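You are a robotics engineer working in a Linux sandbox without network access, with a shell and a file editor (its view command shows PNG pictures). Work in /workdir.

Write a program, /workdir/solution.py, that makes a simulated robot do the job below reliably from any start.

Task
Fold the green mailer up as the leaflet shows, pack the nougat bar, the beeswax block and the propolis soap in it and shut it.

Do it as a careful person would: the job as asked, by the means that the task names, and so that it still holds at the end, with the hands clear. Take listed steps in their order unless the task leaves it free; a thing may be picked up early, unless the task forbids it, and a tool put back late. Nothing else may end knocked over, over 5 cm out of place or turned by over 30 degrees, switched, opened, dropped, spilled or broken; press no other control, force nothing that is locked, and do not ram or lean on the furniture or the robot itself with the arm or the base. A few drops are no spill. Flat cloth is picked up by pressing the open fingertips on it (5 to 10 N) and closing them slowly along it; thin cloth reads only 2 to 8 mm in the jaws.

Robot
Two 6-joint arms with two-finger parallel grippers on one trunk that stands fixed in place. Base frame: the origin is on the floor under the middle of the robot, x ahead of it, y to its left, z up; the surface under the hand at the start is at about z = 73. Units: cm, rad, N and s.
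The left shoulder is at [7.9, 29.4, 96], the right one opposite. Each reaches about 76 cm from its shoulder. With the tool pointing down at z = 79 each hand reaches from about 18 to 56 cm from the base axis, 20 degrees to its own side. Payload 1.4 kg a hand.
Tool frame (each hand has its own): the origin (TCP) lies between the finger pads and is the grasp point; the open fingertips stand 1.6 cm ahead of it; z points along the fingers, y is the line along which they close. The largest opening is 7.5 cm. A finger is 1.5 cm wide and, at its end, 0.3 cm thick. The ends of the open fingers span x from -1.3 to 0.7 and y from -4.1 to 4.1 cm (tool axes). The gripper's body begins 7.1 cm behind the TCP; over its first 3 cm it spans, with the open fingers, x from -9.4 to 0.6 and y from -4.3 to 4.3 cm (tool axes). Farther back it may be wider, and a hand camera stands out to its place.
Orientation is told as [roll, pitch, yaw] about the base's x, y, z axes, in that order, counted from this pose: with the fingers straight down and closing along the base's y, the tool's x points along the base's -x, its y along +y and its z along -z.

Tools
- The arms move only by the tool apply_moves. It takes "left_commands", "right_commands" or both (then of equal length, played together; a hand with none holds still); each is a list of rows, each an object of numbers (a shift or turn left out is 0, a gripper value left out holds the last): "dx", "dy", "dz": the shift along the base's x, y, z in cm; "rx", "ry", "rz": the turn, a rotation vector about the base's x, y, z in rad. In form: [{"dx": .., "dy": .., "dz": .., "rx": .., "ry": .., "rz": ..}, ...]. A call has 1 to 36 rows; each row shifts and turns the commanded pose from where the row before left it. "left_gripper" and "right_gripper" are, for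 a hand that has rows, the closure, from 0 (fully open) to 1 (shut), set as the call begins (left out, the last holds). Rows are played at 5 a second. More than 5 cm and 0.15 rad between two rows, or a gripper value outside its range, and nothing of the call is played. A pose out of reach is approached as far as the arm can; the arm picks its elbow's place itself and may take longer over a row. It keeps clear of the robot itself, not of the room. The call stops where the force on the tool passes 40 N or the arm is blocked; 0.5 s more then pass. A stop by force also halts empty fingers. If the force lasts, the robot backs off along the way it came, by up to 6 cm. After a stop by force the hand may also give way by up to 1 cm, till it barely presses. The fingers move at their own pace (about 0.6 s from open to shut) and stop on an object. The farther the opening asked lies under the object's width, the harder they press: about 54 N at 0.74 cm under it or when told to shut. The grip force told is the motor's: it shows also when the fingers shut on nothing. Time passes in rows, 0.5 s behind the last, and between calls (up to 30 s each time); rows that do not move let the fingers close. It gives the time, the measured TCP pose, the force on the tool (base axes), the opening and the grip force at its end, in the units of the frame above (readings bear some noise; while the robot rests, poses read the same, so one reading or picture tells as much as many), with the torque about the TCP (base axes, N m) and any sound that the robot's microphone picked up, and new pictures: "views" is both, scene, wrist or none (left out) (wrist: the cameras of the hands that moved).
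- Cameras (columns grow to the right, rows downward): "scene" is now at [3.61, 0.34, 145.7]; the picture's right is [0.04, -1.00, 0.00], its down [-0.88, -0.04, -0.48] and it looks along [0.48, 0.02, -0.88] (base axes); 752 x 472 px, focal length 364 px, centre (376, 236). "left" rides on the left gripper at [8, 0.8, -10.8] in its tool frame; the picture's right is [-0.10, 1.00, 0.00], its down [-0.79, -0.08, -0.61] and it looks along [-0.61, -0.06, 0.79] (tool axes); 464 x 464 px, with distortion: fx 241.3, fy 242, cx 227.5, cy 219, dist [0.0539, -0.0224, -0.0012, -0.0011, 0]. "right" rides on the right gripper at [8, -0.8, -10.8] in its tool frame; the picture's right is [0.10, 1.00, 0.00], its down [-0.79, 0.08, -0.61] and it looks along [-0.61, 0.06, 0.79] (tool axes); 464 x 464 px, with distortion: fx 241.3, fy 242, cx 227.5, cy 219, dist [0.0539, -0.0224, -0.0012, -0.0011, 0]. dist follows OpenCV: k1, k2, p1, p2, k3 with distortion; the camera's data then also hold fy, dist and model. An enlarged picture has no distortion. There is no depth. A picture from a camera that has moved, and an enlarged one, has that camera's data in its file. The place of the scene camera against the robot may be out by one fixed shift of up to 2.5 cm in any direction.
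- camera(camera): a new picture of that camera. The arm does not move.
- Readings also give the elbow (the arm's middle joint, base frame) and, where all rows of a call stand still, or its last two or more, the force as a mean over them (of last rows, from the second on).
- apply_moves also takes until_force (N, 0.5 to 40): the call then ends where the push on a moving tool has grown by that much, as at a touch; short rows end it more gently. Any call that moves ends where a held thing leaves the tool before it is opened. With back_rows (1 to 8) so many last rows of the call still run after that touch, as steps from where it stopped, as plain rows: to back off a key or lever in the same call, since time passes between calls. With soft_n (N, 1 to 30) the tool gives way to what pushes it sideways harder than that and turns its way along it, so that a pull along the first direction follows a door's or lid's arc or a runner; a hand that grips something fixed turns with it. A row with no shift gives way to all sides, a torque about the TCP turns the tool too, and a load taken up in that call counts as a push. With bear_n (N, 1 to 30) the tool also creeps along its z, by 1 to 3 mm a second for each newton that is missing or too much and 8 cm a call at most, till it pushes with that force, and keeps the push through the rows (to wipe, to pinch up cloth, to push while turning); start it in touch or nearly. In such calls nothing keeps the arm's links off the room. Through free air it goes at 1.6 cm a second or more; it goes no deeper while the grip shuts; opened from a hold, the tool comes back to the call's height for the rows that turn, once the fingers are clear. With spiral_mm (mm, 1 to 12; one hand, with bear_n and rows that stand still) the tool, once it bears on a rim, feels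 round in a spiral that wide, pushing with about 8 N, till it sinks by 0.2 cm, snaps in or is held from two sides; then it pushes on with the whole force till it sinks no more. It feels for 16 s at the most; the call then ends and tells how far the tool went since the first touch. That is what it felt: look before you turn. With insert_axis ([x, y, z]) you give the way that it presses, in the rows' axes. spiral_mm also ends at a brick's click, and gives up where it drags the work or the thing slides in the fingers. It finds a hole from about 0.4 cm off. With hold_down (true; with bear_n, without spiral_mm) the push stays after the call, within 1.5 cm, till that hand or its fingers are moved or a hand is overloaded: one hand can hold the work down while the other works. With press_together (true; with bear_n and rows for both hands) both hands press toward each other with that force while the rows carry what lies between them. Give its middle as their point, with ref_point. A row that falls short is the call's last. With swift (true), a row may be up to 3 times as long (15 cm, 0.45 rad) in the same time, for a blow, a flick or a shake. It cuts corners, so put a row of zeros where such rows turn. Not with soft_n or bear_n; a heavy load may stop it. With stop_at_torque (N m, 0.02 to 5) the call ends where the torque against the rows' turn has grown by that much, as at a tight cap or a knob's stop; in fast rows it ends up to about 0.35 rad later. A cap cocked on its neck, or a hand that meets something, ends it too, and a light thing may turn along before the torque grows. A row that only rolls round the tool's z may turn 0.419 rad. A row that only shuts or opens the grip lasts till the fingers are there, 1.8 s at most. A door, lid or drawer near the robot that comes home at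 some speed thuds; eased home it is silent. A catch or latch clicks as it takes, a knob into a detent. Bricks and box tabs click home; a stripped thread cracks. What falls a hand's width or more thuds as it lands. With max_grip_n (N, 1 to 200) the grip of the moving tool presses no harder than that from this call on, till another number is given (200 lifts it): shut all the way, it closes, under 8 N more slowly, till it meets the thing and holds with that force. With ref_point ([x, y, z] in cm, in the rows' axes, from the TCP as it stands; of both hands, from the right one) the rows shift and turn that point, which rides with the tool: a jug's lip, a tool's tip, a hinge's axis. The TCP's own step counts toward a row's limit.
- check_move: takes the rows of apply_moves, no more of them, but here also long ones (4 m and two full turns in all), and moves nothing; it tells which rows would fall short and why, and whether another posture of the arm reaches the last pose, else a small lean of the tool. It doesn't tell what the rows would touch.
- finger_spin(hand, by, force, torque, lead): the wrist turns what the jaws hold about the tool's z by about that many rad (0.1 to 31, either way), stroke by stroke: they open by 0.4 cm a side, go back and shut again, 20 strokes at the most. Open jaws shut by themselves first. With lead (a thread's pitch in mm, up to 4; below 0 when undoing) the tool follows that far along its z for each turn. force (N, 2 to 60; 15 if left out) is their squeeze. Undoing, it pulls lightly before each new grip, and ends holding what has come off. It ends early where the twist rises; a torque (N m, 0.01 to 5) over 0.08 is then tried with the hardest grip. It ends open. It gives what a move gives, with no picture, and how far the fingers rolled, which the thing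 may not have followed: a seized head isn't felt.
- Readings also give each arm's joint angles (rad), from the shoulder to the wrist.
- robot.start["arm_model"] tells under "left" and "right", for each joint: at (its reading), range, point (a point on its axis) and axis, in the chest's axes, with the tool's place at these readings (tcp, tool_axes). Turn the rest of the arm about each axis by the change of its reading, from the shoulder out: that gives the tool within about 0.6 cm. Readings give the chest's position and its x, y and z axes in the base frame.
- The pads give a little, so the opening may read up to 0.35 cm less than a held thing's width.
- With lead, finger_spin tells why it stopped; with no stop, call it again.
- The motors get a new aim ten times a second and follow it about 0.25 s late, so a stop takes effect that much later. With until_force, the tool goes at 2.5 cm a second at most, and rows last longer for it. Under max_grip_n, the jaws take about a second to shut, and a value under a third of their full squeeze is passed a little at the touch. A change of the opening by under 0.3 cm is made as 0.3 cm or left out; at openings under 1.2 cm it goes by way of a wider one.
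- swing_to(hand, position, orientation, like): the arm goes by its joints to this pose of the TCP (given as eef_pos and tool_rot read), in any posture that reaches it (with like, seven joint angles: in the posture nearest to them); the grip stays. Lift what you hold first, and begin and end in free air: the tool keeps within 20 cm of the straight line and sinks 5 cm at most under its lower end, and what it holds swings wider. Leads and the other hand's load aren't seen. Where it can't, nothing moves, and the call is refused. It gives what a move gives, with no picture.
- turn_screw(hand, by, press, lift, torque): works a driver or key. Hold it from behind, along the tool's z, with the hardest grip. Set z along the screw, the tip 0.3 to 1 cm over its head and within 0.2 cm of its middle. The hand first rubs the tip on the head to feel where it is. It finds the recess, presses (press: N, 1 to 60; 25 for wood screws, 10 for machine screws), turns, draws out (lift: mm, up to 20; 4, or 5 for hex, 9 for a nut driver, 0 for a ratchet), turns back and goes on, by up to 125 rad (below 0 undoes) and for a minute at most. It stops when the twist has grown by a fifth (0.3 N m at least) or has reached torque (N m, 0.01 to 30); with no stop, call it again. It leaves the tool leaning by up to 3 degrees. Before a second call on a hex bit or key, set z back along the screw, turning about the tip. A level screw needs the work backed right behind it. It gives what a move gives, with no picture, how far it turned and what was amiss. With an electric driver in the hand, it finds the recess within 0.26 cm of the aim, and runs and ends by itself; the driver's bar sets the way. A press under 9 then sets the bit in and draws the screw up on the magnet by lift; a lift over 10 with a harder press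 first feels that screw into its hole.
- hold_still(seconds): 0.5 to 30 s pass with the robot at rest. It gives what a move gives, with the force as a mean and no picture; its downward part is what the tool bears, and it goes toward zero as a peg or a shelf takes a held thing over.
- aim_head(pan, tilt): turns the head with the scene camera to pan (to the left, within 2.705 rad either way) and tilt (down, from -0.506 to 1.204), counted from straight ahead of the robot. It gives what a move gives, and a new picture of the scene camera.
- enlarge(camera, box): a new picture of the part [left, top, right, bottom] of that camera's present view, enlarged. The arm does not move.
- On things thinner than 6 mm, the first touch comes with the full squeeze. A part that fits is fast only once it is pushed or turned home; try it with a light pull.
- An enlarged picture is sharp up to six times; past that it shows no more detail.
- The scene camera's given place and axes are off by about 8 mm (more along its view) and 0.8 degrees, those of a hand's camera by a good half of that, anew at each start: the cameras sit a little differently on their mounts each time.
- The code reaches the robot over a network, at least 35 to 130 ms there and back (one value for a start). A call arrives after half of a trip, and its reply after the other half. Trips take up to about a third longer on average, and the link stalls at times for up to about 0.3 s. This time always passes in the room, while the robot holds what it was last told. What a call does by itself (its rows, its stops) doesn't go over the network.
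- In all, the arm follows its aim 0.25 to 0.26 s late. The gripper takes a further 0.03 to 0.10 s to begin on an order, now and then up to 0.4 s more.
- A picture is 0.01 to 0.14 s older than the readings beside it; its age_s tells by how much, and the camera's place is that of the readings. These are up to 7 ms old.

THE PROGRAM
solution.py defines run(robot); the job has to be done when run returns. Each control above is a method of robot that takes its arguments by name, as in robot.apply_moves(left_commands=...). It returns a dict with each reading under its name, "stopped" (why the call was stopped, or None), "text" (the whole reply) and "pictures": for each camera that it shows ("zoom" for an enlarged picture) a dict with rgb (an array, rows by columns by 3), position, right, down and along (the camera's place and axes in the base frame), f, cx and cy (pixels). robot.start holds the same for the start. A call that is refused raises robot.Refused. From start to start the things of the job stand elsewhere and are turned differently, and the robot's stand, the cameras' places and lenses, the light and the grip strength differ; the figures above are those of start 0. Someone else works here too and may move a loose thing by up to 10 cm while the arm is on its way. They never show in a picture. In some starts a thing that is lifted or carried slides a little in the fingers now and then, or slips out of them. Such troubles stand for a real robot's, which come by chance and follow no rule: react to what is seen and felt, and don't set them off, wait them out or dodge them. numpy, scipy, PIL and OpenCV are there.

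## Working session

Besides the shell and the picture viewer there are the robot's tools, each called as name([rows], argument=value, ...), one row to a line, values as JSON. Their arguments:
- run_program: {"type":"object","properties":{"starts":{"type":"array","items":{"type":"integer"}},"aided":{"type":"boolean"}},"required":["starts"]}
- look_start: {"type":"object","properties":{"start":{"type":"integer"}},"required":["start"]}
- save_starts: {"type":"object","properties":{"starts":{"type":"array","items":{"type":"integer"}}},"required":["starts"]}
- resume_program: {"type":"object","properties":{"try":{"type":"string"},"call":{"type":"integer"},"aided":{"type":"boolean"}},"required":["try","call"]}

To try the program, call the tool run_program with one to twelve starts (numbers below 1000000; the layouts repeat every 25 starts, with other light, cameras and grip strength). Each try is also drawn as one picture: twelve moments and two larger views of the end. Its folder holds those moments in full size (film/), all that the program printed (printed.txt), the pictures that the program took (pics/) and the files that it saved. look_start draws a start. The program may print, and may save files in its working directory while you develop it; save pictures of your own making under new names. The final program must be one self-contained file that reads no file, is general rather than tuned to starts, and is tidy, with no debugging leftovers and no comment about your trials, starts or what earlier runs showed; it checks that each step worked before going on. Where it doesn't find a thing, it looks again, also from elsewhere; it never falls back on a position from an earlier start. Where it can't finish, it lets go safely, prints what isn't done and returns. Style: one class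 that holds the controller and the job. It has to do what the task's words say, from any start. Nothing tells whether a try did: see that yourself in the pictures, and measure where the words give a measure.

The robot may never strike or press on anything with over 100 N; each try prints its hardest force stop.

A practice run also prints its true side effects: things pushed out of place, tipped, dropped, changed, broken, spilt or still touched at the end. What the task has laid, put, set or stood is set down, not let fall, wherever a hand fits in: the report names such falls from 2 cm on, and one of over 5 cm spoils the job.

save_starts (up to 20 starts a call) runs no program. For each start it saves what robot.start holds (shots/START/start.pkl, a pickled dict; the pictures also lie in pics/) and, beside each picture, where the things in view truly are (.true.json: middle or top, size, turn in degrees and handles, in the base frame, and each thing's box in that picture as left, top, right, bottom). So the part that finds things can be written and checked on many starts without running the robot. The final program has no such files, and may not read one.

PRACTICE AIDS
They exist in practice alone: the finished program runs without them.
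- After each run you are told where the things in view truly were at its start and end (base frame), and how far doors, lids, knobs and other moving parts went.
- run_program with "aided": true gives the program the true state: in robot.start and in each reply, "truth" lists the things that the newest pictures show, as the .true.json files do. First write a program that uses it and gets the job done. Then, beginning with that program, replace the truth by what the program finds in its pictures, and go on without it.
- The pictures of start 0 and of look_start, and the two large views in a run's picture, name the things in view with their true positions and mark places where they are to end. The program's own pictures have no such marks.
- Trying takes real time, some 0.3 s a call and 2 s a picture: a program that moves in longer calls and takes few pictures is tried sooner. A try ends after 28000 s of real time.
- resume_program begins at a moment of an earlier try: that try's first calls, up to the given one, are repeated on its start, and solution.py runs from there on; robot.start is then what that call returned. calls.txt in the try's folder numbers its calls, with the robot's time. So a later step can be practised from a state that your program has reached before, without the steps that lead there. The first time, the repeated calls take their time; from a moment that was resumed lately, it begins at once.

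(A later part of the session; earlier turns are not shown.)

```bash
cd /workdir && cat src/c_vision.py
```

```text
    # ---------------------------------------------------------------- cameras

    def view(self, picture, place, axes):
        """A picture with its colours taken relative to the wood's, and its camera's pose."""
        rgb = cv2.GaussianBlur(picture["rgb"].astype(np.float32), (0, 0), 0.7) + 6
        colour = np.dstack([np.log(rgb[..., 1] / rgb[..., 0]), np.log(rgb[..., 2] / rgb[..., 1]),
                            np.log(rgb.mean(2))])
        woody = (colour[..., 0] < -0.25) & (colour[..., 1] < -0.3)
        colour -= np.median(colour[woody], 0) if woody.mean() > 0.05 else np.float32([-0.4, -0.56, 4.6])
        lens = {key: value for key, value in picture.items() if key in ("f", "fy", "cx", "cy", "dist")}
        return View(place, axes, lens, colour, colour[..., 0] / CARD_COLOUR)

    @staticmethod
    def given_pose(picture):
        axes = squared_up([picture["right"], picture["down"], picture["along"]])
        return np.array(picture["position"], float), axes

    def scene_camera(self, given, error):
        return given[0] + error[:3], rotation(error[3:]) @ given[1]

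    def hand_camera(self, side, given, error):
        """The true pose of a hand's camera from the joint readings and its given place on the tool."""
        joints, mount, mount_axes = given
        place, axes, _ = self.forward(side, joints + error[:6])
        return place + error[6:9] + axes @ (mount + error[9:12]), axes @ rotation(error[12:]) @ mount_axes

    def scene_view(self, top_left=None, bottom_right=None):
        """The head camera's picture, or an enlargement that holds a part of it."""
        if top_left is None:
            picture = self.robot.camera(camera="scene")["pictures"]["scene"]
        else:
            size = np.array(self.overview.green.shape[::-1])
            half = size / 2 * min(1, ((bottom_right - top_left) / size).max())
            middle = np.clip((top_left + bottom_right) / 2, half, size - half)
            box = [int(edge) for edge in (*(middle - half), *(middle + half))]
            picture = self.robot.enlarge(camera="scene", box=box)["pictures"]["zoom"]
        self.scene_given = self.given_pose(picture)
        view = self.view(picture, *self.scene_camera(self.scene_given, self.scene_error))
        if top_left is None:
            self.overview = view
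        return view

    def hand_view(self, side):
        """A hand camera's picture, and the readings that its pose follows from."""
        picture = self.robot.camera(camera=HAND[side])["pictures"][HAND[side]]
        tool, (place, axes) = self.read_pose(side), self.given_pose(picture)
        given = self.joints(side), tool.axes.T @ (place - tool.place), tool.axes.T @ axes
        return self.view(picture, *self.hand_camera(side, given, self.arm_error[side])), given

    @staticmethod
    def project(view, points):
        """Pixels and depths of points in the base frame."""
        lens, local = view.lens, (points - view.place) @ view.axes
        depth = np.maximum(local[..., 2], 1e-3)
        x, y = local[..., 0] / depth, local[..., 1] / depth
        if "dist" in lens:
            k1, k2, p1, p2 = lens["dist"][:4]
            r2 = np.minimum(x * x + y * y, 2.5)
            radial = 1 + k1 * r2 + k2 * r2 * r2
            x, y = (x * radial + 2 * p1 * x * y + p2 * (r2 + 2 * x * x),
                    y * radial + p1 * (r2 + 2 * y * y) + 2 * p2 * x * y)
        return np.stack([x * lens["f"] + lens["cx"], y * lens.get("fy", lens["f"]) + lens["cy"]], -1), depth

    @staticmethod
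    def pixel_values(image, pixels):
        return map_coordinates(image, [pixels[..., 1] - 0.5, pixels[..., 0] - 0.5], order=1, cval=0.5)

    def from_above(self, view, image, corner, shape, cell, height=0.0):
        """The image laid onto a level plane: rows run along x and columns along y from the corner."""
        x, y = np.indices(shape) * cell + np.reshape(corner, (2, 1, 1))
        pixels = self.project(view, np.dstack([x, y, np.full(shape, TABLE + height)]))[0] - 0.5
        return cv2.remap(image.astype(np.float32), np.clip(pixels, -9, 9999).astype(np.float32), None,
                         cv2.INTER_LINEAR)

    @staticmethod
    def shadow(view, polygons, corner, shape, cell, height=0.0):
        """What the polygons hide of such a plane."""
        mask = np.zeros(shape, np.uint8)
        for polygon in polygons:
            rays = polygon - view.place
            spots = view.place[:2] + rays[:, :2] * ((TABLE + height - view.place[2]) / rays[:, 2:])
            cv2.fillPoly(mask, [np.int32((spots - corner)[:, ::-1] / cell * 16)], 1, cv2.LINE_8, 4)
        return mask.astype(np.float32)

    @staticmethod
    def card_or_wood(view):
        """+1 where the picture shows card, -1 where it shows the table, 0 elsewhere."""
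        return (view.green > 0.68).astype(np.float32) - (view.green < 0.22)

    # ---------------------------------------------------- model of the mailer

    def sample_blank(self):
        """A map of which panel lies where on the blank, and points along all panel edges."""
        self.panel_map = np.full((500, 500), -1, np.int16)
        for index, panel in enumerate(self.panels):
            cv2.fillPoly(self.panel_map, [np.int32(np.round(panel.outline[:, 1::-1] * 10 + 250))], index)
        points, normals, owners = [], [], []
        for index, panel in enumerate(self.panels):
            for start, end in zip(panel.outline, np.roll(panel.outline, -1, 0)):
                count = int(np.linalg.norm(end - start) / 0.45)
                points += [start + (end - start) * (k + 0.5) / count for k in range(count)]
                normals += [np.cross(unit(end - start), UP)] * count
                owners += [index] * count
        self.edge_points, self.edge_normals, self.edge_owners = map(np.array, (points, normals, owners))
        beyond = self.panel_under(self.edge_points + 0.15 * self.edge_normals)
        parents = [panel.parent for panel in self.panels]
        names = [panel.name for panel in self.panels]
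        self.edge_is_cut = np.array([
            other < 0 or (parents[other] != names[own] and parents[own] != names[other])
            for own, other in zip(self.edge_owners, beyond)])

    def panel_under(self, flat):
        cells = np.clip(np.round(flat[..., :2] * 10 + 250), 0, 499).astype(int)
        return self.panel_map[cells[..., 0], cells[..., 1]]

    def placements(self, box):
        """For each panel the turn and shift that take it from the flat blank to the base frame."""
        placed = {}
        for panel in self.panels:
            if panel.parent is None:
                placed[panel.name] = rotation(UP * box["yaw"] * RAD), np.array([box["x"], box["y"], TABLE + CARD / 2])
                continue
            turn, shift = placed[panel.parent]
            angle = box[panel.name] * RAD
            folded = turn @ rotation([panel.outward[1] * angle, -panel.outward[0] * angle, 0])
            placed[panel.name] = folded, shift + (turn - folded) @ panel.hinge
        return np.array([turn for turn, _ in placed.values()]), np.array([shift for _, shift in placed.values()])

    def outlines(self, box):
        return [panel.outline @ turn.T + shift for panel, turn, shift in zip(self.panels, *self.placements(box))]

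    def edges(self, box, eye, chosen=slice(None)):
        """The edge points on the faces turned to the eye, with their outward and lengthwise directions."""
        turns, shifts = (placed[self.edge_owners[chosen]] for placed in self.placements(box))
        points = np.einsum("nij,nj->ni", turns, self.edge_points[chosen]) + shifts
        normals = np.einsum("nij,nj->ni", turns, self.edge_normals[chosen])
        faces = turns[:, :, 2]
        facing = np.clip((unit(eye - points) * faces).sum(1, keepdims=True) * 20, -1, 1)
        return points + faces * facing * CARD / 2, normals, np.cross(faces, normals)

    def card_on_rays(self, box, eye, points):
        """For each panel and point: how far behind the point the ray from the eye meets the panel."""
        turns, shifts = self.placements(box)
        starts = np.einsum("pji,pj->pi", turns, eye - shifts)[:, None]
        rays = (points - eye) @ turns
        share = -starts[..., 2] / np.where(np.abs(rays[..., 2]) < 1e-6, 1e-6, rays[..., 2])
        hit = self.panel_under(starts + rays * share[..., None]) == np.arange(len(turns))[:, None]
        return np.where(hit, (share - 1) * np.linalg.norm(points - eye, axis=1), np.inf)

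    def visible_edges(self, view, box):
        """The edge points at which green should end in the picture: indices, pixels and normals there."""
        points, normals, lengthwise = self.edges(box, view.place)
        rays = unit(points - view.place)
        outward = unit(np.cross(lengthwise, rays))
        outward *= np.sign((outward * normals).sum(1, keepdims=True))
        behind = self.card_on_rays(box, view.place, points + 0.25 * outward)
        alone = np.isinf(behind).all(0)
        bared = self.edge_is_cut & ((normals * rays).sum(1) < -0.45) & (behind.min(0) > -0.6)
        pixels, depth = self.project(view, points)
        inside = ((pixels > 4) & (pixels < np.array(view.green.shape[::-1]) - 4)).all(1)
        chosen = np.flatnonzero((alone | bared) & inside & (rays @ view.axes[:, 2] > 0.55))
        along = unit(self.project(view, points + 0.1 * lengthwise)[0] - pixels)
        across = along[:, ::-1] * [1, -1]
        across *= np.sign(((self.project(view, points + 0.1 * outward)[0] - pixels) * across).sum(1, keepdims=True))
        return chosen, pixels[chosen], across[chosen]

    def match_edges(self, view, box, reach, beyond):
        """Where green truly ends near each visible edge point, searched `reach` pixels each way."""
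        chosen, pixels, across = self.visible_edges(view, box)
        offsets = np.arange(-reach - 2.5, reach + 2.6, 0.5)
        green = self.pixel_values(view.green, pixels[:, None] + offsets[:, None] * across[:, None])
        drop = green[:, 3:-7] - green[:, 7:-3]
        score = np.where((green[:, :-10] > 0.7) & (green[:, 10:] < beyond),
                         drop * (1 - 0.4 * np.abs(offsets[5:-5]) / reach), 0)
        found = score.max(1) > 0.15
        spots = pixels + offsets[5:-5][score.argmax(1)][:, None] * across
        return chosen[found], spots[found], across[found]

    def agreement(self, view, box):
        """The length of the model's edges that the picture bears out."""
        _, pixels, across = self.visible_edges(view, box)
        step = across * max(1.5, 0.14 * view.lens["f"] / np.linalg.norm(view.place - [box["x"], box["y"], TABLE]))
        inside, outside = self.pixel_values(view.green, pixels - step), self.pixel_values(view.green, pixels + step)
        return 0.45 * (np.clip((inside - 0.55) / 0.3, 0, 1) * np.clip((0.6 - outside) / 0.4, 0, 1)).sum()

    def search_mailer(self, view, box, yaws, corner, shape, cell):
        """The place at which the mailer's outline best covers what is green, and the share covered."""
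        seen = self.from_above(view, self.card_or_wood(view), corner, shape, cell)
        size = int(76 / cell)
        seen = np.pad(seen, size // 2)
        origin = np.array([box["x"], box["y"]]) - size // 2 * cell
        best = (-np.inf,)
        for yaw in yaws:
            mask = self.shadow(view, self.outlines({**box, "yaw": yaw}), origin, (size, size), cell)
            rim = cv2.dilate(mask, np.ones((int(3 / cell) | 1,) * 2)) - mask
            _, score, _, (column, row) = cv2.minMaxLoc(cv2.matchTemplate(seen, mask - 0.5 * rim, cv2.TM_CCORR))
            if score > best[0]:
                best = score, corner[0] + row * cell, corner[1] + column * cell, yaw, mask.sum() + 0.5 * rim.sum()
        score, x, y, yaw, full = best
        return {**box, "x": x, "y": y, "yaw": wrap(yaw)}, score / full

    def refine(self, view, box, keys, reaches):
        """Fit the named values of the box to the edges in the picture."""
        scale = np.linalg.norm(view.place - [box["x"], box["y"], TABLE]) / view.lens["f"]
        spread = np.array([2.0 if key in ("x", "y") else 8.0 for key in keys])
        for reach in reaches:
            chosen, spots, across = self.match_edges(view, box, max(2, round(reach / scale)), 0.5)

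            def misses(change):
                changed = {**box, **{key: box[key] + by for key, by in zip(keys, change)}}
                pixels = self.project(view, self.edges(changed, view.place, chosen)[0])[0]
                return ((pixels - spots) * across).sum(1) * scale

            start = misses(np.zeros(len(keys)))
            slopes = np.array([(misses(step) - start) / step.sum() for step in np.diag(spread / 100)]).T
            change = np.zeros(len(keys))
            for _ in range(5):
                weight = 1 / (1 + ((start + slopes @ change) / (reach / 3)) ** 2) / 0.15 ** 2
                change = -np.linalg.solve(slopes.T * weight @ slopes + np.diag(spread ** -2.0), slopes.T * weight @ start)
            box = {**box, **{key: box[key] + by for key, by in zip(keys, change)}}
        return box

    def find_mailer(self):
        """Search the whole table for the mailer, as it is folded now."""
        view = self.scene_view()
        start = {**self.box, "x": 40.0, "y": 0.0}
        box, share = self.search_mailer(view, start, range(-180, 180, 5), (15, -35), (110, 140), 0.5)
        if share < 0.4:
            raise Failure("the mailer is not to be seen")
        self.box = self.refine(view, box, ["x", "y", "yaw"], (1.5, 1.0, 0.6))

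    def mailer_view(self):
        corners = np.vstack(self.outlines(self.box))
        pixels = self.project(self.overview, corners)[0]
        return self.scene_view(pixels.min(0) - 16, pixels.max(0) + 16)

    def track(self, view, box, ranges):
        """Fit the mailer's place and the named creases, each within its range. Also gives the share fitted."""
        cell = 0.2
        corner, shape = np.array([box["x"] - 25, box["y"] - 30]), (280, 300)
        seen = self.from_above(view, self.card_or_wood(view), corner, shape, cell)

        def score(box):
            covered = self.shadow(view, self.outlines(box), corner, shape, cell)
            return (covered * seen).sum() * cell ** 2 + 0.5 * self.agreement(view, box)

        def scanned(box, key, values):
            return max(({**box, key: float(value)} for value in values), key=score)

        def shifted(box, reach):
            mask = self.shadow(view, self.outlines(box), corner, shape, cell)
            steps = int(reach / cell)
            column, row = cv2.minMaxLoc(cv2.matchTemplate(np.pad(seen, steps), mask, cv2.TM_CCORR))[3]
            return {**box, "x": box["x"] + (row - steps) * cell, "y": box["y"] + (column - steps) * cell}

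        def settled(box):
            for key, (low, high) in ranges.items():
                box = scanned(box, key, [box[key], *np.arange(low, high + 1, 3)])
            return self.refine(view, box, ["x", "y", "yaw", *ranges], (0.6, 0.35))

        moved = max((shifted({**box, "yaw": box["yaw"] + by}, 4) for by in range(-12, 13, 3)), key=score)
        moved = self.refine(view, moved, ["x", "y", "yaw"], (0.8, 0.4))
        box = settled(max(settled(box), settled(moved), key=score))
        covered = self.shadow(view, self.outlines(box), corner, shape, cell) > 0
        card = seen > 0.5
        near = cv2.dilate(covered.astype(np.uint8), np.ones((15, 15))) > 0
        wrong = (covered & (seen < -0.5)).sum() + (card & near & ~covered).sum()
        return box, 1 - wrong / max((covered & card).sum(), 1)

    def look(self, ranges=None, **expected):
        """See where the mailer is and how the named creases stand."""
        self.box.update(expected)
        box, fitted = self.track(self.mailer_view(), self.box, ranges or {})
        if fitted < 0.65:
            self.find_mailer()
            box, fitted = self.track(self.mailer_view(), self.box, ranges or {})
        self.box = box
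        self.frame = table_frame(box["x"], box["y"], box["yaw"] - 90 * self.front_side)

    # -------------------------------------------------------------- the goods

    @staticmethod
    def block_outline(x, y, yaw, size):
        """The faces of a block that lies on the table."""
        ring = np.array([(1, 1, 0), (-1, 1, 0), (-1, -1, 0), (1, -1, 0)]) * (np.array(size) / 2 - 0.05)
        low = ring @ rotation(UP * yaw * RAD).T + [x, y, TABLE]
        high = low + UP * size[2]
        return [high] + [np.array([low[k], low[k - 1], high[k - 1], high[k]]) for k in range(4)]

    def find_good(self, view, name, corner, extent, least=0.6):
        """The good in the part of the table from the corner on, or None."""
        (length, width, height), colour = GOODS[name]
        noise = np.float32([0.04, 0.09])
        seen, wanted = view.colour[..., :2] / noise, colour[:2] / noise
        share = np.minimum(seen @ wanted / (wanted @ wanted), 1.4)
        alike = ((share > 0.55) & (np.linalg.norm(seen - share[..., None] * wanted, axis=2) < 3.2)
                 & (view.colour[..., 2] > colour[2] - 0.65))
        hand = (view.colour[..., 1] > 0.3) & (view.colour[..., 2] < -0.25) & (view.green < 0.65)
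        image = np.where(alike, 1.0, np.where(hand, -0.05, -1.0))

        def best_place(middle, extent, cell, yaws, sizes):
            span = int(15 / cell) | 1
            corner = middle - np.array(extent) / 2
            shape = tuple(int(side / cell) + span for side in extent)
            seen = self.from_above(view, image, corner - span // 2 * cell, shape, cell, height / 2)
            best = (-np.inf,)
            for size in sizes:
                for yaw in yaws:
                    mask = self.shadow(view, self.block_outline(*middle, yaw, size), middle - span // 2 * cell,
                                       (span, span), cell, height / 2)
                    rim = cv2.dilate(mask, np.ones((int(2.4 / cell) | 1,) * 2)) - mask
                    scores = (cv2.matchTemplate(seen, mask, cv2.TM_CCORR)
                              - cv2.matchTemplate(np.maximum(seen, 0), rim, cv2.TM_CCORR))
                    _, score, _, (column, row) = cv2.minMaxLoc(scores)
                    if score > best[0]:
                        best = score, score / max(mask.sum(), 1), corner + np.array([row, column]) * cell, yaw, size
            return best[1:]

        flat, on_edge = (length, width, height), (length, height, width)
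        _, middle, yaw, _ = best_place(np.add(corner, np.divide(extent, 2)), extent, 0.35, range(0, 180, 15), [flat])
        _, middle, yaw, size = best_place(middle, (3, 3), 0.15, yaw + np.arange(-24, 25, 4), [flat, on_edge])
        fitted, middle, yaw, size = best_place(middle, (0.8, 0.8), 0.08, yaw + np.arange(-4, 4.1, 1), [size])
        return Good(*middle, yaw, size) if fitted > least else None

    # ------------------------------------------------------------ calibration

    def locate_camera(self, view, reaches):
        """The camera's pose against the flat blank and the information on it, or None."""
        def moved(change):
            return view._replace(place=view.place + change[:3], axes=rotation(change[3:]) @ view.axes)

        change = np.zeros(6)
        for reach in reaches:
            chosen, spots, across = self.match_edges(moved(change), self.box, reach, 0.3)
            if len(chosen) < 45:
                return None
            points = self.edges(self.box, view.place, chosen)[0]

            def misses(change):
                pixels = self.project(moved(change), points)[0]
                return np.r_[((pixels - spots) * across).sum(1), change / [3, 3, 3, 0.1, 0.1, 0.1]]

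            fit = least_squares(misses, change, loss="soft_l1", f_scale=reach / 6, x_scale=[1, 1, 1, .03, .03, .03])
            change = fit.x
        if np.median(np.abs(fit.fun)) > 0.7:
            return None
        return moved(change), fit.jac.T @ fit.jac / 2.0 ** 2

    def roughly_aligned(self, view):
        """The view turned so that the blank's outline falls on the one in the picture."""
        seen = cv2.GaussianBlur(self.card_or_wood(view), (0, 0), 3)
        card, wood = np.maximum(seen, 0), np.maximum(-seen, 0)
        shifts = np.mgrid[-60:61:4, -60:61:4].reshape(2, -1).T
        best = (-1,)
        for roll in (-4, -2, 0, 2, 4):
            rolled = view._replace(axes=view.axes @ rotation(UP * roll * RAD))
            _, pixels, across = self.visible_edges(rolled, self.box)

            def values(image, offset):
                spots = pixels + offset * across + shifts[:, None]
                return map_coordinates(image, [spots[..., 1], spots[..., 0]], order=0)

            score = (values(card, -5) * values(wood, 5)).sum(1)
            if score.max() > best[0]:
                best = score.max(), rolled, shifts[score.argmax()] * 0.85 / view.lens["f"]
        _, rolled, (right, down) = best
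        return rolled._replace(axes=rolled.axes @ rotation([down, -right, 0]))

    def sighting(self, camera, given, view, reaches):
        """One camera's pose in the frame of the flat blank, with the weights of its six parts."""
        located = self.locate_camera(view, reaches)
        if located is None:
            return []
        view, information = located
        origin, axes = table_frame(self.box["x"], self.box["y"], self.box["yaw"])
        play = [0.01] * 3 + [0.0002] * 3 if camera == "scene" else [0.06] * 3 + [0.003] * 3
        weights = np.linalg.cholesky(np.linalg.inv(np.linalg.inv(information) + np.diag(play) ** 2)).T
        return [(camera, given, axes.T @ (view.place - origin), axes.T @ view.axes, weights)]

    def solve_errors(self):
        """Fit the arms' and cameras' errors and the blank's places to all sightings."""
        arm_spread = [0.06] * 6 + [0.8] * 3 + [0.35] * 3 + [0.008] * 3
        spread = np.array(2 * arm_spread + [1.2] * 3 + [0.012] * 3)
        first_places = np.ravel([place for place, _ in self.sightings])

        def misses(values):
            errors = {RIGHT: values[:15], LEFT: values[15:30]}
            parts = []
            for place, (_, sightings) in zip(values[36:].reshape(-1, 3), self.sightings):
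                origin, axes = table_frame(*place)
                for camera, given, seen_place, seen_axes, weights in sightings:
                    if camera == "scene":
                        pose = self.scene_camera(given, values[30:36])
                    else:
                        pose = self.hand_camera(camera, given, errors[camera])
                    parts.append(weights @ np.r_[pose[0] - origin - axes @ seen_place,
                                                 rotation_vector(pose[1] @ (axes @ seen_axes).T)])
            heights = []
            for side, joints in self.touches:
                place, axes, _ = self.forward(side, joints + errors[side][:6])
                heights.append((place + errors[side][6:9] + axes @ [0.15, 0, FINGERTIP])[2] - TABLE - 0.08)
            return np.r_[np.concatenate(parts), np.divide(heights, 0.06), values[:36] / spread]

        start = np.r_[self.arm_error[RIGHT], self.arm_error[LEFT], self.scene_error, first_places]
        scale = np.r_[spread, np.ones(len(first_places))]
        values = least_squares(misses, start, x_scale=scale, max_nfev=6).x
        values = least_squares(misses, values, x_scale=scale, loss="soft_l1", f_scale=3, max_nfev=8).x
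        self.arm_error = {RIGHT: values[:15], LEFT: values[15:30]}
        self.scene_error = values[30:36]
        self.box.update(zip(("x", "y", "yaw"), values[-3:]))
        self.overview = self.overview._replace(
            **dict(zip(("place", "axes"), self.scene_camera(self.scene_given, self.scene_error))))
        for side in SIDES:
            self.aim[side] = self.true_pose(side)

    def calibrate(self, stations):
        """Take pictures of the flat blank with all cameras and fit the errors of arms and cameras."""
        for _ in range(3):
            self.look()
            before = np.array([self.box[key] for key in ("x", "y", "yaw")])
            view = self.mailer_view()
            sightings = self.sighting("scene", self.scene_given, view, (6, 3, 2))
            x, y, _ = self.point(0, 5, 0, table_frame(*before))
            frame = table_frame(np.clip(x, 37, 43), np.clip(y, -6, 6), -90)
            for station in stations:
                self.swing({side: self.at(side, *station, frame=frame) for side in SIDES}, jaws=0)
                for side in SIDES:
                    view, given = self.hand_view(side)
                    sightings += self.sighting(side, given, self.roughly_aligned(view), (20, 12, 6, 3))
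            self.ready(*SIDES)
            self.look()
            lay_still = np.abs(wrap(before - [self.box[key] for key in ("x", "y", "yaw")])).max() < 0.7
            cameras = [sighting[0] for sighting in sightings]
            if lay_still and "scene" in cameras and min(map(cameras.count, SIDES)) >= len(stations) - 2:
                self.sightings.append((before, sightings))
                self.solve_errors()
                return
        raise Failure("the hand cameras do not make out the blank")
```

```bash
cd /workdir && cat my/steps.py
```

```text
def drag(b,pts,goal,lean=20,dv=-15,N=5):
    def at(z,f=0): return dict(left=b.T(-1,*pts[0],z,lean,dv,-90,0,(0,0,-f)),right=b.T(1,*pts[1],z,lean,dv,-90,0,(0,0,-f)))
    b.go(**at(5),left_gripper=1,right_gripper=1); b.go(**at(1)); b.go(**at(.1,N),v=.6,tag='press')
    a=np.r_[b.o[:2],b.yaw]; g=np.r_[goal[:2],goal[2]*D]; L=[];R=[]
    for t in np.linspace(0,1,9)[1:]:
        x=a+(g-a)*t; b.o[:2]=x[:2]; b.yaw=x[2]; b.M=Rz(x[2]); k=at(.1,N); L.append(k['left']); R.append(k['right'])
    b.go(left=L,right=R,v=1.2,tag='drag'); b.go(**at(0.7),v=0.1); b.go(**at(4),tag='rel')
def catch(b,sg,u,v,o,over=2.3,pz=-0.1,sl=2):
    h=HAND[sg]
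    def p(d,z,s=0): return (u+d,v+s,z,*o)
    b.mv(sg,[p(0.5,3.0,sl),p(0.5,1.0,sl)],**{h+'_gripper':1-2*abs(o[3])/7.5}); b.mv(sg,[p(0.5,pz,sl)],v=1)
    b.mv(sg,[p(-0.9,pz,-sl*.3),p(-0.9,pz,sl*.2),p(-over,pz)],v=0.6); b.st('edge',sg,o[3])
def wallp(a,r,v,du,k=0,u0=4.65):
    f=k*(0.47*a+5)*D/r; g=min(a,140)
    return (u0+r*cs(a)+.15*sn(a),v,0.08+r*sn(a)-.15*cs(a),du,0,-90,0,(-f*sn(g),0,f*cs(g)))
def carry(b,sg,p,goal,lift=0.3):
    h=HAND[sg]; q=lambda dz:(p[0],p[1],p[2]+dz,*p[3:]); hi=(p[0]+5*np.tan(p[3]*D),p[1]+5*np.tan(p[4]*D),p[2]+5,*p[3:])
    b.mv(sg,[(hi[0],hi[1],10,*p[3:]),hi,p],**{h+'_gripper':0.6}); b.grip(sg,0,4,max_grip_n=30); b.st('grip',sg)
    a=np.r_[b.o[:2],b.yaw]; g=np.r_[goal[:2],goal[2]*D]; L=[]
    for t in np.linspace(0,1,9)[1:]:
        x=a+(g-a)*t; b.o[:2]=x[:2]; b.yaw=x[2]; b.M=Rz(x[2]); L.append(b.T(sg,*q(lift)))
    b.go(**{h:L+[b.T(sg,*p)]}); b.grip(sg,2.5,max_grip_n=200); b.mv(sg,[hi,(hi[0],hi[1],10,*p[3:])]); b.st('turned',sg)
def earp(e,f,s,h=1.8,W=72,du=50,cam=0,gap=0.35):
    "e=-1 front, +1 back"
    n=s*sn(f)-gap*cs(f)
    return (8+s*cs(f)+gap*sn(f),e*(4.65+h*cs(W)-n*sn(W)),0.08+h*sn(W)+n*cs(W),du,0,cam)
def jaw(b,sg,v,outer,inner,dv=-25,**kw):
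    "outer and inner finger pads at the given (u,z)"
    d=np.subtract(inner,outer); w=np.hypot(*d); du=np.degrees(np.arctan2(d[1],-d[0]))
    b.mv(sg,[(outer[0],v,outer[1],du,dv,-90,-w/2)],**{HAND[sg]+'_gripper':1-w/7.5},**kw)
def fw(W,r=1.6,u=3.6,du=32): return (u+(r-1.6)*np.tan(du*D),-4.65-r*cs(W),0.08+r*sn(W),du,W-90,0)
def rolled(b,sg,pose,rho):
    P,R,F=pose; c=b.W(sg*8.32,0,0); Q=ex(b.M@[0,sg*rho*D,0]); return c+Q@(P-c),Q@R,F
def takewall(b,sg,W):
    b.mv(sg,[fw(W,10),fw(W,6),fw(W)],**{HAND[sg]+'_gripper':0.6}); b.grip(sg,0,4); b.st('grip',sg)
def ears(b,A):
    for e,W in ((-1,74),(1,66)):
        b.mv(A,[(16,e*7,8,50,0,0),(14,e*7,2,50,0,0),earp(e,-15,3.1,W=W)],**{HAND[A]+'_gripper':1})
        b.mv(A,[earp(e,f,3.1,W=W) for f in (30,60,90,115,135,150)],v=1.3); b.st('ear',A)
        b.mv(A,[earp(e,f,s,W=W) for f,s in ((120,3.1),(85,3.3),(55,4))]+[(14,e*2,5,50,0,0)],v=1.5); b.st('rel',A)
def raise_(b,A,v=-1.8):
    hb=HAND[-A]
    b.go(**{hb:rolled(b,-A,b.T(-A,*fw(75)),8)})
    b.mv(A,[(21,v,4,60),(20,v,1.5,60),(16.0,v,1.5,60)],**{HAND[A]+'_gripper':1})
    b.go(**{hb:b.T(-A,*fw(75)),HAND[A]:b.T(A,15,v,3.6,60)},n=3)
    b.mv(A,[(12,v,6.4,60),(8.3,v,7.5,50)],v=1.5); b.st('up',A)
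    b.mv(A,[(13,v,6.4,60),(18,v,4.5,60),(20,v,6,55),(19,v,11,40)]); b.st('raised',A)
def roll(b,A,v=-1.0,dv=-15,N=20):
    b.mv(A,[(20,v,10,45),(20,v,5,60),(15.5,v,4,60),(12,v,6.4,60),(8.5,v,7.5,50)],**{HAND[A]+'_gripper':1}); b.st('up',A)
    jaw(b,A,v,(11.5,3.6),(7.5,8),dv=0,n=3)
    for o,i,d in (((8.7,2.4),(5,6.8),0),((8.6,2.2),(4.7,4.9),dv/2),((8.6,1.9),(5.1,2.9),dv),((8.6,1.1),(4.9,1.3),dv),((8.55,0.8),(5.6,0.8),dv)): jaw(b,A,v,o,i,dv=d,n=4)
    b.mv(A,[(7.97,v,1.0,0,dv,-90,0)],n=5,max_grip_n=N,**{HAND[A]+'_gripper':1}); b.st('pinch',A)
def be(W,s=3.0,h=1.6,F=0): return (8,4.65+h*cs(W)-s*sn(W),.15+h*sn(W)+s*cs(W),0,-25+90-W,-90,0,(0,0,-F))
def G(sg,w): return {HAND[sg]+'_gripper':1-w/7.5}
def ep(e,W,dv,s=3.0,h=1.6,F=0): return (8,e*(4.65+h*cs(W)-s*sn(W)),.15+h*sn(W)+s*cs(W),0,dv,-90,0,(0,0,-F))
def right_(b,A,e,W0):
    "grip the ear (e=+1 back, -1 front) and push it down"
    dv=lambda W:-21+e*(90-W)*1
    p=ep(e,W0,dv(W0)); b.mv(A,[(8.8,p[1]+4*np.tan(p[4]*D),7,3,p[4],-90),(8.5,*p[1:])],**G(A,4)); b.mv(A,[p],n=4,max_grip_n=200,**G(A,0)); b.st('ear',A)
    b.mv(A,[ep(e,W,dv(W),F=F) for W,F in ((78,6),(90,10),(95,12))],n=3); b.cam('scene'); b.st('down',A)
def leave(b,A,w=3,far=True):
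    h=HAND[A]; t=b.tip(h); b.mv(A,[(8,t[1],t[2],0,-23,-90)],n=2); b.grip(A,w,max_grip_n=200); b.mv(A,[(8.5,t[1]-.42*(7-t[2]),7,4,-23,-90)]+[(14,-1,11,25,-10,-90)]*far)
def twoear(b,A,dv=-45):
    "hand -A holds the front wall and then the ears; A rights the walls"
    b.mv(A,[(12,1,10,10,0,-90)]); right_(b,A,1,62); b.frame()
    b.grip(-A,3); b.mv(-A,[fw(75,9),(13,-2,10,15,-30,-60),(9,.6,7,0,dv,-90),(9,1.6,4,0,dv,-90),(8.8,1.6,.8,0,dv,-90)],**G(-A,5)); b.st('round',-A)
    b.mv(-A,[(8,1.6,.7,0,dv,-90)],n=4,**G(-A,.7)); b.mv(-A,[(8,.5,.7,0,-35,-90)],n=3); b.grip(-A,0,3); b.grip(-A,0,2,max_grip_n=4); b.st('light',-A); P_(b.r[HAND[-A]+'_width'],b.r[HAND[-A]+'_grasp_force'])
    leave(b,A,4,False); b.cam('scene'); b.st('rel',A); b.frame(); right_(b,A,-1,71)
    b.grip(-A,0,3,max_grip_n=200); leave(b,A); b.cam('scene'); b.st('free',A)
def leave2(b,A,dv=-35):
    t=b.tip(HAND[A]); b.grip(A,4,max_grip_n=200); b.mv(A,[(8.5,t[1]-1,7,0,dv,-90),(14,-1,11,25,-10,-90)])
def roll2(b,A,v=0,dv=-22,N=15):
    b.mv(A,[(21,v,10,45),(20.5,v,2.5,60),(15.5,v,2.2,60),(12,v,6.4,60),(8.5,v,7.5,50)],**G(A,0))
    for o,i,d in (((11.5,3.6),(7.5,8),0),((8.7,2.4),(5,6.8),0),((8.6,2.2),(4.7,4.9),dv/2),((8.6,1.9),(5.1,2.9),dv),((8.6,1.3),(4.9,1.5),dv),((8.55,1.2),(5.6,1.2),dv)): jaw(b,A,v,o,i,dv=d,n=4)
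    o=(0,dv,-90,0)
    b.mv(A,[(7.95,v,1.7,*o)],n=4,max_grip_n=200,**G(A,0)); b.st('pinch',A); b.grip(A,0,2,max_grip_n=N); P_(b.r[HAND[A]+'_width'],b.r[HAND[A]+'_grasp_force'])
    for z in (1.0,.5,0):
        r=b.mv(A,[(7.9,v,z,*o)],n=3); b.st(z,A)
    b.mv(A,[(7.9,v,b.tip(HAND[A])[2],*o)],n=2)
class Sub:
    def __init__(s,b,lam,gam=None): s.b=b; s.a=lam,gam
    def __enter__(s):
        b=s.b; s.old=b.o,b.M; lam,gam=s.a; b.o=b.W(0,4.65,4.94); b.M=b.M@ex([lam*D,0,0])
        if gam is not None: b.o=b.W(0,0,8.97); b.M=b.M@ex([gam*D,0,0])
    def __exit__(s,*a): s.b.o,s.b.M=s.old
def TS(b,lam,sg,*p,gam=None):
    with Sub(b,lam,gam): return b.T(sg,*p)
def pick(b,sg,name,lean=15):
    h=HAND[sg]; t=b.tr[name]; old=b.o,b.M; y=-90+sg*(((t['yaw']+90)*sg+140)%180-140)
    b.o=np.r_[t['centre'][:2],73.]; b.M=Rz(y*D); o=(lean,0,0); w=t['size'][1]
    b.mv(sg,[(2.5,0,9,*o),(.5,0,3,*o)],**G(sg,w+2.5)); b.mv(sg,[(-.2,0,.55,*o)],v=1); b.grip(sg,0,7,max_grip_n=4); P_(name,b.r[h+'_width'],b.r[h+'_grasp_force'],r_(b.tip(h)))
    b.mv(sg,[(0,0,7.5,*o)]); b.o,b.M=old; return w
def put(b,sg,u,v,w,lean=15):
    o=(lean,0,0); b.mv(sg,[(u+13,v-1,7.5,*o),(u,v,7,*o),(u-.2,v,2,*o)]); b.mv(sg,[(u-.2,v,.85,*o)],v=.6); b.st('put',sg); b.grip(sg,w+.5,3,max_grip_n=200)
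def pack(b):
    o=(15,0,0); away=[(1,-1,8,*o),(18,-3,12,25,0,0)]
    w=pick(b,-1,'nougat bar'); put(b,-1,0,1,w); b.mv(-1,[(.5,1,3.2,*o)]); b.mv(-1,[(.5,-2,3.2,*o)],**G(-1,1)); b.mv(-1,[(0,-2,.9,*o)]); b.mv(-1,[(0,-.7,.9,*o)],n=4,**G(-1,4.4)); b.grip(-1,3); b.mv(-1,away); b.cam('scene'); b.frame(); P_(r_(b.M.T@(b.tr['nougat bar']['centre']-b.o)))
    for sg,n in ((-1,'beeswax block'),(1,'propolis soap')):
        w=pick(b,sg,n); put(b,sg,3.2,-1,w); b.mv(sg,[(4.5,-1,7,*o),away[1]]); b.cam('scene'); b.frame(); P_(r_(b.M.T@(b.tr[n]['centre']-b.o)),b.tr[n]['tilt'],b.ang())
def wingp(f,s=3.0,a=5.6,du=55,gap=.35,k=0):
    F=k*(0.47*f+5)*D/s
    return (7.21+s*cs(f)+gap*sn(f),-s*sn(f)+gap*cs(f),a,du,0,0,0,(-F*sn(f),-F*cs(f),0))
def flapp(g,r=3.1,u=1,du=48,dv=0,gap=.4,k=0):
    F=k*(0.47*g+5)*D/r; p=np.array([-r*sn(g)+gap*cs(g),8.97+r*cs(g)+gap*sn(g)])
    return (u,*p,du,dv,0,0,(0,-F*cs(min(g,115)),-F*sn(min(g,115))))
def crease(b,lam=-10):
    with Sub(b,lam):
        b.mv(-1,[(17,0,8,60,0,0),(13,0,6.3,68,0,0),(5.4,0,4,68,0,0)],**G(-1,4)); b.grip(-1,0,4,max_grip_n=200); b.st('lid',-1)
        b.mv(1,[(16,0,9,55,0,0),(14,2.5,6.5,55,0,0),wingp(-25)],**G(1,0))
        b.mv(1,[wingp(f,k=10) for f in (30,60,90,120)],v=1.5); b.st('wing',1); b.mv(1,[wingp(80),wingp(40,3.5),(14,-2,8,55,0,0),(12,1,13,55,-10,0),(7.5,2.2,13,55,-10,0),flapp(-25)]); b.st('rel',1)
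        for g in ((30,60,90),(115,135),(150,)): b.mv(1,[flapp(x,k=18) for x in g],v=1.5); b.st('flap',1)
        b.mv(1,[flapp(110),flapp(70),flapp(40,4.5),(5,-7,15,45,0,0)]); b.st('rel',1); b.zoom(0,0,4,14)
    with Sub(b,lam,68):
        b.mv(1,[(6,0,8,35,0,0),(2,0,1.6,35,0,0)],**G(1,4)); b.grip(1,0,4); b.st('flappinch',1)
    with Sub(b,lam):
        b.grip(-1,3); b.mv(-1,[(14,0,7,68,0,0)]); b.mv(-1,[(14,2.5,6.5,55,0,0),wingp(-25,a=6.3)],**G(-1,0))
        b.mv(-1,[wingp(f,a=6.3,k=10) for f in (30,60,90,120)],v=1.5); b.st('wing',-1); b.mv(-1,[wingp(80,a=6.3),wingp(40,3.5,a=6.3),(13,-2,8,55,0,0)]); b.st('rel',-1)
    with Sub(b,lam,68):
        b.grip(1,3); b.mv(1,[(6,0,8,35,0,0)])
    with Sub(b,lam): b.mv(1,[(14,-4,12,55,0,0),(13,-2,8,55,0,0)],**G(1,0))
    b.cam('scene'); b.st('creased',1); b.zoom(0,3,7,14)
def about(pose,c,axis,a):
    Q=ex(np.asarray(axis)*a*D); return (c+Q@(pose[0]-c),Q@pose[1],*pose[2:])
def WP(b,sg,lam,phi,back=0,th=45,w=1.7,a=4.6):
    with Sub(b,lam): return about(b.T(sg,7.21+w+back*sn(th),0,a+back*cs(th),th,0,0),b.W(sg*7.21,0,0),b.M[:,2],-sg*phi)
def FP(b,sg,lam,gam,back=0,th=45,u=3.5,r=1.8):
    return TS(b,lam,sg,u+back*sn(th),0,r+back*cs(th),th,0,0,gam=gam)
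def crease2(b,lam=-17,l2=-8,l3=-35):
    Hd=lambda sg,l,f,k=0:WP(b,sg,l,f,k,70,1.5,5.2); Wg=lambda sg,l,f,k=0:WP(b,sg,l,f,0,38,2.0+k,5.0)
    b.go(left=[Hd(-1,lam,0,k) for k in (8,4,0)],right=[Wg(1,lam,0,k) for k in (8,4,0)],**G(1,4),**G(-1,4))
    b.go(left=Hd(-1,lam,0),right=Wg(1,lam,0),n=4,max_grip_n=200,**G(1,0),**G(-1,0))
    b.go(left=Hd(-1,l2,0),right=[Wg(1,l2,f) for f in (0,30,60,90,120,143)]); b.st('wing',1)
    b.go(right=[Wg(1,l2,f) for f in (120,95,68)]); b.grip(1,2); b.go(right=Hd(1,l2,68)); b.grip(1,0); b.go(right=Hd(1,l2,55)); b.st('held',1)
    b.grip(-1,2); b.go(left=Wg(-1,l2,0)); b.grip(-1,0)
    b.go(left=[Wg(-1,l2,f) for f in (30,60,90,120,143)]); b.st('wing',-1)
    b.go(left=[Wg(-1,l2,f) for f in (120,95,68)]); b.grip(-1,2.5)
    b.go(left=[Wg(-1,l2,68,5),Wg(-1,l2,30,7),FP(b,-1,l2,0,0,50,14),FP(b,-1,l2,0,0,50,9)]); b.go(left=FP(b,-1,l2,0,0,50),**G(-1,4)); b.grip(-1,0,4); b.st('flap',-1)
    K=[(-15,20),(-25,50),(-32,80),(l3,103)]
    b.go(right=[Hd(1,l,55) for l,g in K],left=[FP(b,-1,l,g,0,50) for l,g in K]); b.st('flap',-1); b.zoom(0,3,7,14)
    K=[(-25,80),(-10,55),(0,52)]
    b.go(right=[Hd(1,l,f) for (l,g),f in zip(K,(55,60,68))],left=[FP(b,-1,l,g,0,50) for l,g in K]); b.st('back',-1)
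    b.go(right=Hd(1,0,68),left=FP(b,-1,0,52,0,50),n=3,**G(1,2.5),**G(-1,2.5))
    b.go(right=Hd(1,0,68,6),left=FP(b,-1,0,52,7,50)); b.go(left=b.T(-1,16,-2,12,25,-10,-90),right=b.T(1,16,-2,12,25,-10,-90),**G(1,0),**G(-1,0))
    b.cam('scene'); b.st('creased',1); b.zoom(0,3,7,14)
def chk(b,**paths):
    K=max(map(len,paths.values())); rows={}
    for h,p in paths.items():
        cur=b.raw[h]; q=b.q(h); rows[h+'_commands']=[]
        for k in range(K):
            P,R=p[min(k,len(p)-1)][:2]; q=ik(h,P-b.sh[h],R,q); P,R,_=fk(h,q-b.dq[h])
            rows[h+'_commands'].append(dict(zip(('dx','dy','dz','rx','ry','rz'),map(float,np.r_[P-cur[0],rv(R@cur[1].T)])))); cur=P,R
    return b.rb.check_move(**rows)
def pad(b,sg,lam,r,u,off=0,gam=55,w=5.6):
    d=lambda x:np.array([-sn(x),cs(x)]); n=lambda x:np.array([cs(x),sn(x)])
    p=np.array([4.65,4.94])+8.97*d(lam)+r*d(lam+gam)+(.4+off)*n(lam+gam)
    return about(b.T(sg,u-w*cs(50),*p,50,0,-90,w/2),b.W(0,*p),b.M[:,0],.65*lam)
def paddles(b,lam=-12,end=58):
    both=lambda L:dict(left=[pad(b,-1,*p) for p in L],right=[pad(b,1,*p) for p in L])
    b.go(**both([(lam,3,16,1.2),(lam,3,10.5,1.2)]),**G(1,5.6),**G(-1,5.6)); b.go(**both([(lam,3,8,1),(lam,3,6.6,.5)]),v=.7); b.cam('scene'); b.st('squeeze',1); b.zoom(0,0,5,14)
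    for P in (((-3,3,6.6),(6,2.9,6.6)),((18,2.5,6.6),(30,2.1,6.6)),((44,1.9,6.7),(end,1.7,7.2))): b.go(**both(P),v=.7); b.cam('scene'); b.st(P[-1][0],1)
    b.go(right=[pad(b,1,end,1.4,8,1),pad(b,1,end,1.4,14,2),b.T(1,12,-2,14,35,-5,-50)],v=1.5); b.cam('scene'); b.st('free',-1)
def flapq(b,sg,lam,gam,r=3.5,Ml=15,up=0,w=6,dv=-18,k=1):
    d=lambda x:np.array([-sn(x),cs(x)]); n=lambda x:np.array([cs(x),sn(x)]); ps=lam+gam
    p=np.array([4.65,4.94])+8.97*d(lam)+r*d(ps)+.3*n(ps)
    Fn=24*D*min(gam-50,.47*gam+5)/r; F=k*(-Fn*n(ps)+d(ps)*(Ml-Fn*(r+8.97*cs(gam)))/(8.97*sn(gam)))
    return {HAND[sg]:b.T(sg,1.5,p[0],p[1]+up,22,dv,0,w/2,(0,*F)),HAND[-sg]:b.T(-sg,-.5,4.8+.45,4,55,5,-90,0,(0,-.85*F[0],0))}
def tuck(b,sg=1):
    h,o=HAND[sg],HAND[-sg]
    def st(t): b.cam('scene'); b.st(t,sg,3)
    b.go(**{h:[b.T(sg,10,-3,14,28,-10,-10),flapq(b,sg,49,68,up=3.5,k=0)[h]]},**G(sg,6)); b.go(**{h:flapq(b,sg,49,68)[h]},v=1); st('on')
    b.go(**{o:[pad(b,-sg,58,1.7,8,1),pad(b,-sg,58,1.7,14,2),b.T(-sg,13,7,8,55,0,-90)]}); b.mv(-sg,[(9,7.5,5,55,5,-90),(-.5,6.5,4,55,5,-90)],**G(-sg,0)); b.go(**flapq(b,sg,49,68),v=1); st('back')
    for p in ((50,85),(51,100),(53,116),(60,116,3.4,24),(68,114,3.2,27)): b.go(**flapq(b,sg,*p),v=.5); st(p[:2])
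    b.go(**flapq(b,sg,68,106,3.0,20,k=.3),v=.7); st('ease'); b.go(**{h:b.T(sg,1.5,-5.6,5.8,22,-18,0,3),o:b.T(-sg,-.5,6.3,4,55,5,-90)},v=.7); st('off')
    b.go(**{h:[b.T(sg,2,-6.5,10,22,-18,0,3)],o:b.T(-sg,14,7,8,55,0,-90)}); st('rel'); b.mv(sg,[(15,-2,14,45,-10,-30)]); b.zoom(0,0,5,14)
def press(b,sg=1):
    o=(20,-10,-30); b.mv(sg,[(2,-3,12,*o),(0,-3,8,*o)],**G(sg,0))
    for z in (6,5.3,4.9,4.6): b.mv(sg,[(0,-3.2,z,*o)],v=.7); b.cam('scene'); b.st(z,sg)
    b.mv(sg,[(0,-3,8,*o),(15,-2,12,45,-10,-90)]); b.up(sg,0,n=10); b.cam('scene'); b.st('end',sg); b.zoom(0,0,5,14)
def wedge(b,sg,lam,gam,r=2.9,s=3.6,gap=.1,k=.7,down=1,up=0,bias=(0,0)):
    d=lambda x:np.array([-sn(x),cs(x)]); n=lambda x:np.array([cs(x),sn(x)]); ps=lam+gam
    C=np.array([4.65,4.94])+8.97*d(lam); p=C+r*d(ps)+.1*n(ps); q=C-s*d(lam)+(.3+gap)*n(lam); e=q-p; w=np.hypot(*e)
    F=-k*24*D*min(gam-50,.47*gam+5)/r*n(ps)-down*n(lam)+bias
    return {HAND[sg]:b.T(sg,1.5,p[0],p[1]+up,22,-np.degrees(np.arctan2(e[1],e[0])),0,w/2,(0,*F)),HAND[-sg]:b.T(-sg,-.5,4.8+.45,4,55,5,-90,0,(0,-.85*max(F[0],0),0)),**G(sg,w)}
def tuck2(b,sg=1):
    h,o=HAND[sg],HAND[-sg]
    def st(t): b.cam('scene'); b.st(t,sg,b.r[h+'_width']/2); P_('   w',b.r[h+'_width'],b.r[h+'_grasp_force'])
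    a=wedge(b,sg,51,66,gap=1,up=3.5,k=0); g={k:v for k,v in a.items() if 'grip' in k}
    b.go(**{h:[b.T(sg,10,-3,14,28,-10,-10),a[h]]},**g); b.go(**{h:wedge(b,sg,51,68,gap=1)[h]},v=1); st('on')
    b.go(**{o:[pad(b,-sg,58,1.7,8,1),pad(b,-sg,58,1.7,14,2),b.T(-sg,13,7,8,55,0,-90)]}); b.mv(-sg,[(9,7.5,5,55,5,-90),(-.5,6.5,4,55,5,-90)],**G(-sg,0)); b.go(**wedge(b,sg,51,68,gap=1),v=1); st('back')
    bias=np.zeros(2)
    for p,g,dn in (((54,85),.2,1),((55,102),0,1),((56,113),-.2,1),((61,114),-.5,2),((66,112),-.6,3),((70,110),-.6,3)):
        b.go(**wedge(b,sg,*p,gap=g,down=dn,bias=bias),n=4); st(p); bias=bias-2*(b.M.T@(b.pose(h)[0]-b.cmd[h][0]))[1:]
    b.zoom(0,0,5,14)
    b.go(**wedge(b,sg,72,92,gap=-.6,k=0,down=3),n=4); st('ease')
    b.go(**{h:b.T(sg,1.5,-6,7,22,-25,0,3),o:b.T(-sg,-.5,6.5,4,55,5,-90)},v=1,**G(sg,6)); st('off')
    b.go(**{h:[b.T(sg,2,-6.5,11,22,-18,0,3)],o:b.T(-sg,14,7,8,55,0,-90)}); st('rel'); b.mv(sg,[(15,-2,14,45,-10,-30)]); b.zoom(0,0,5,14)
```

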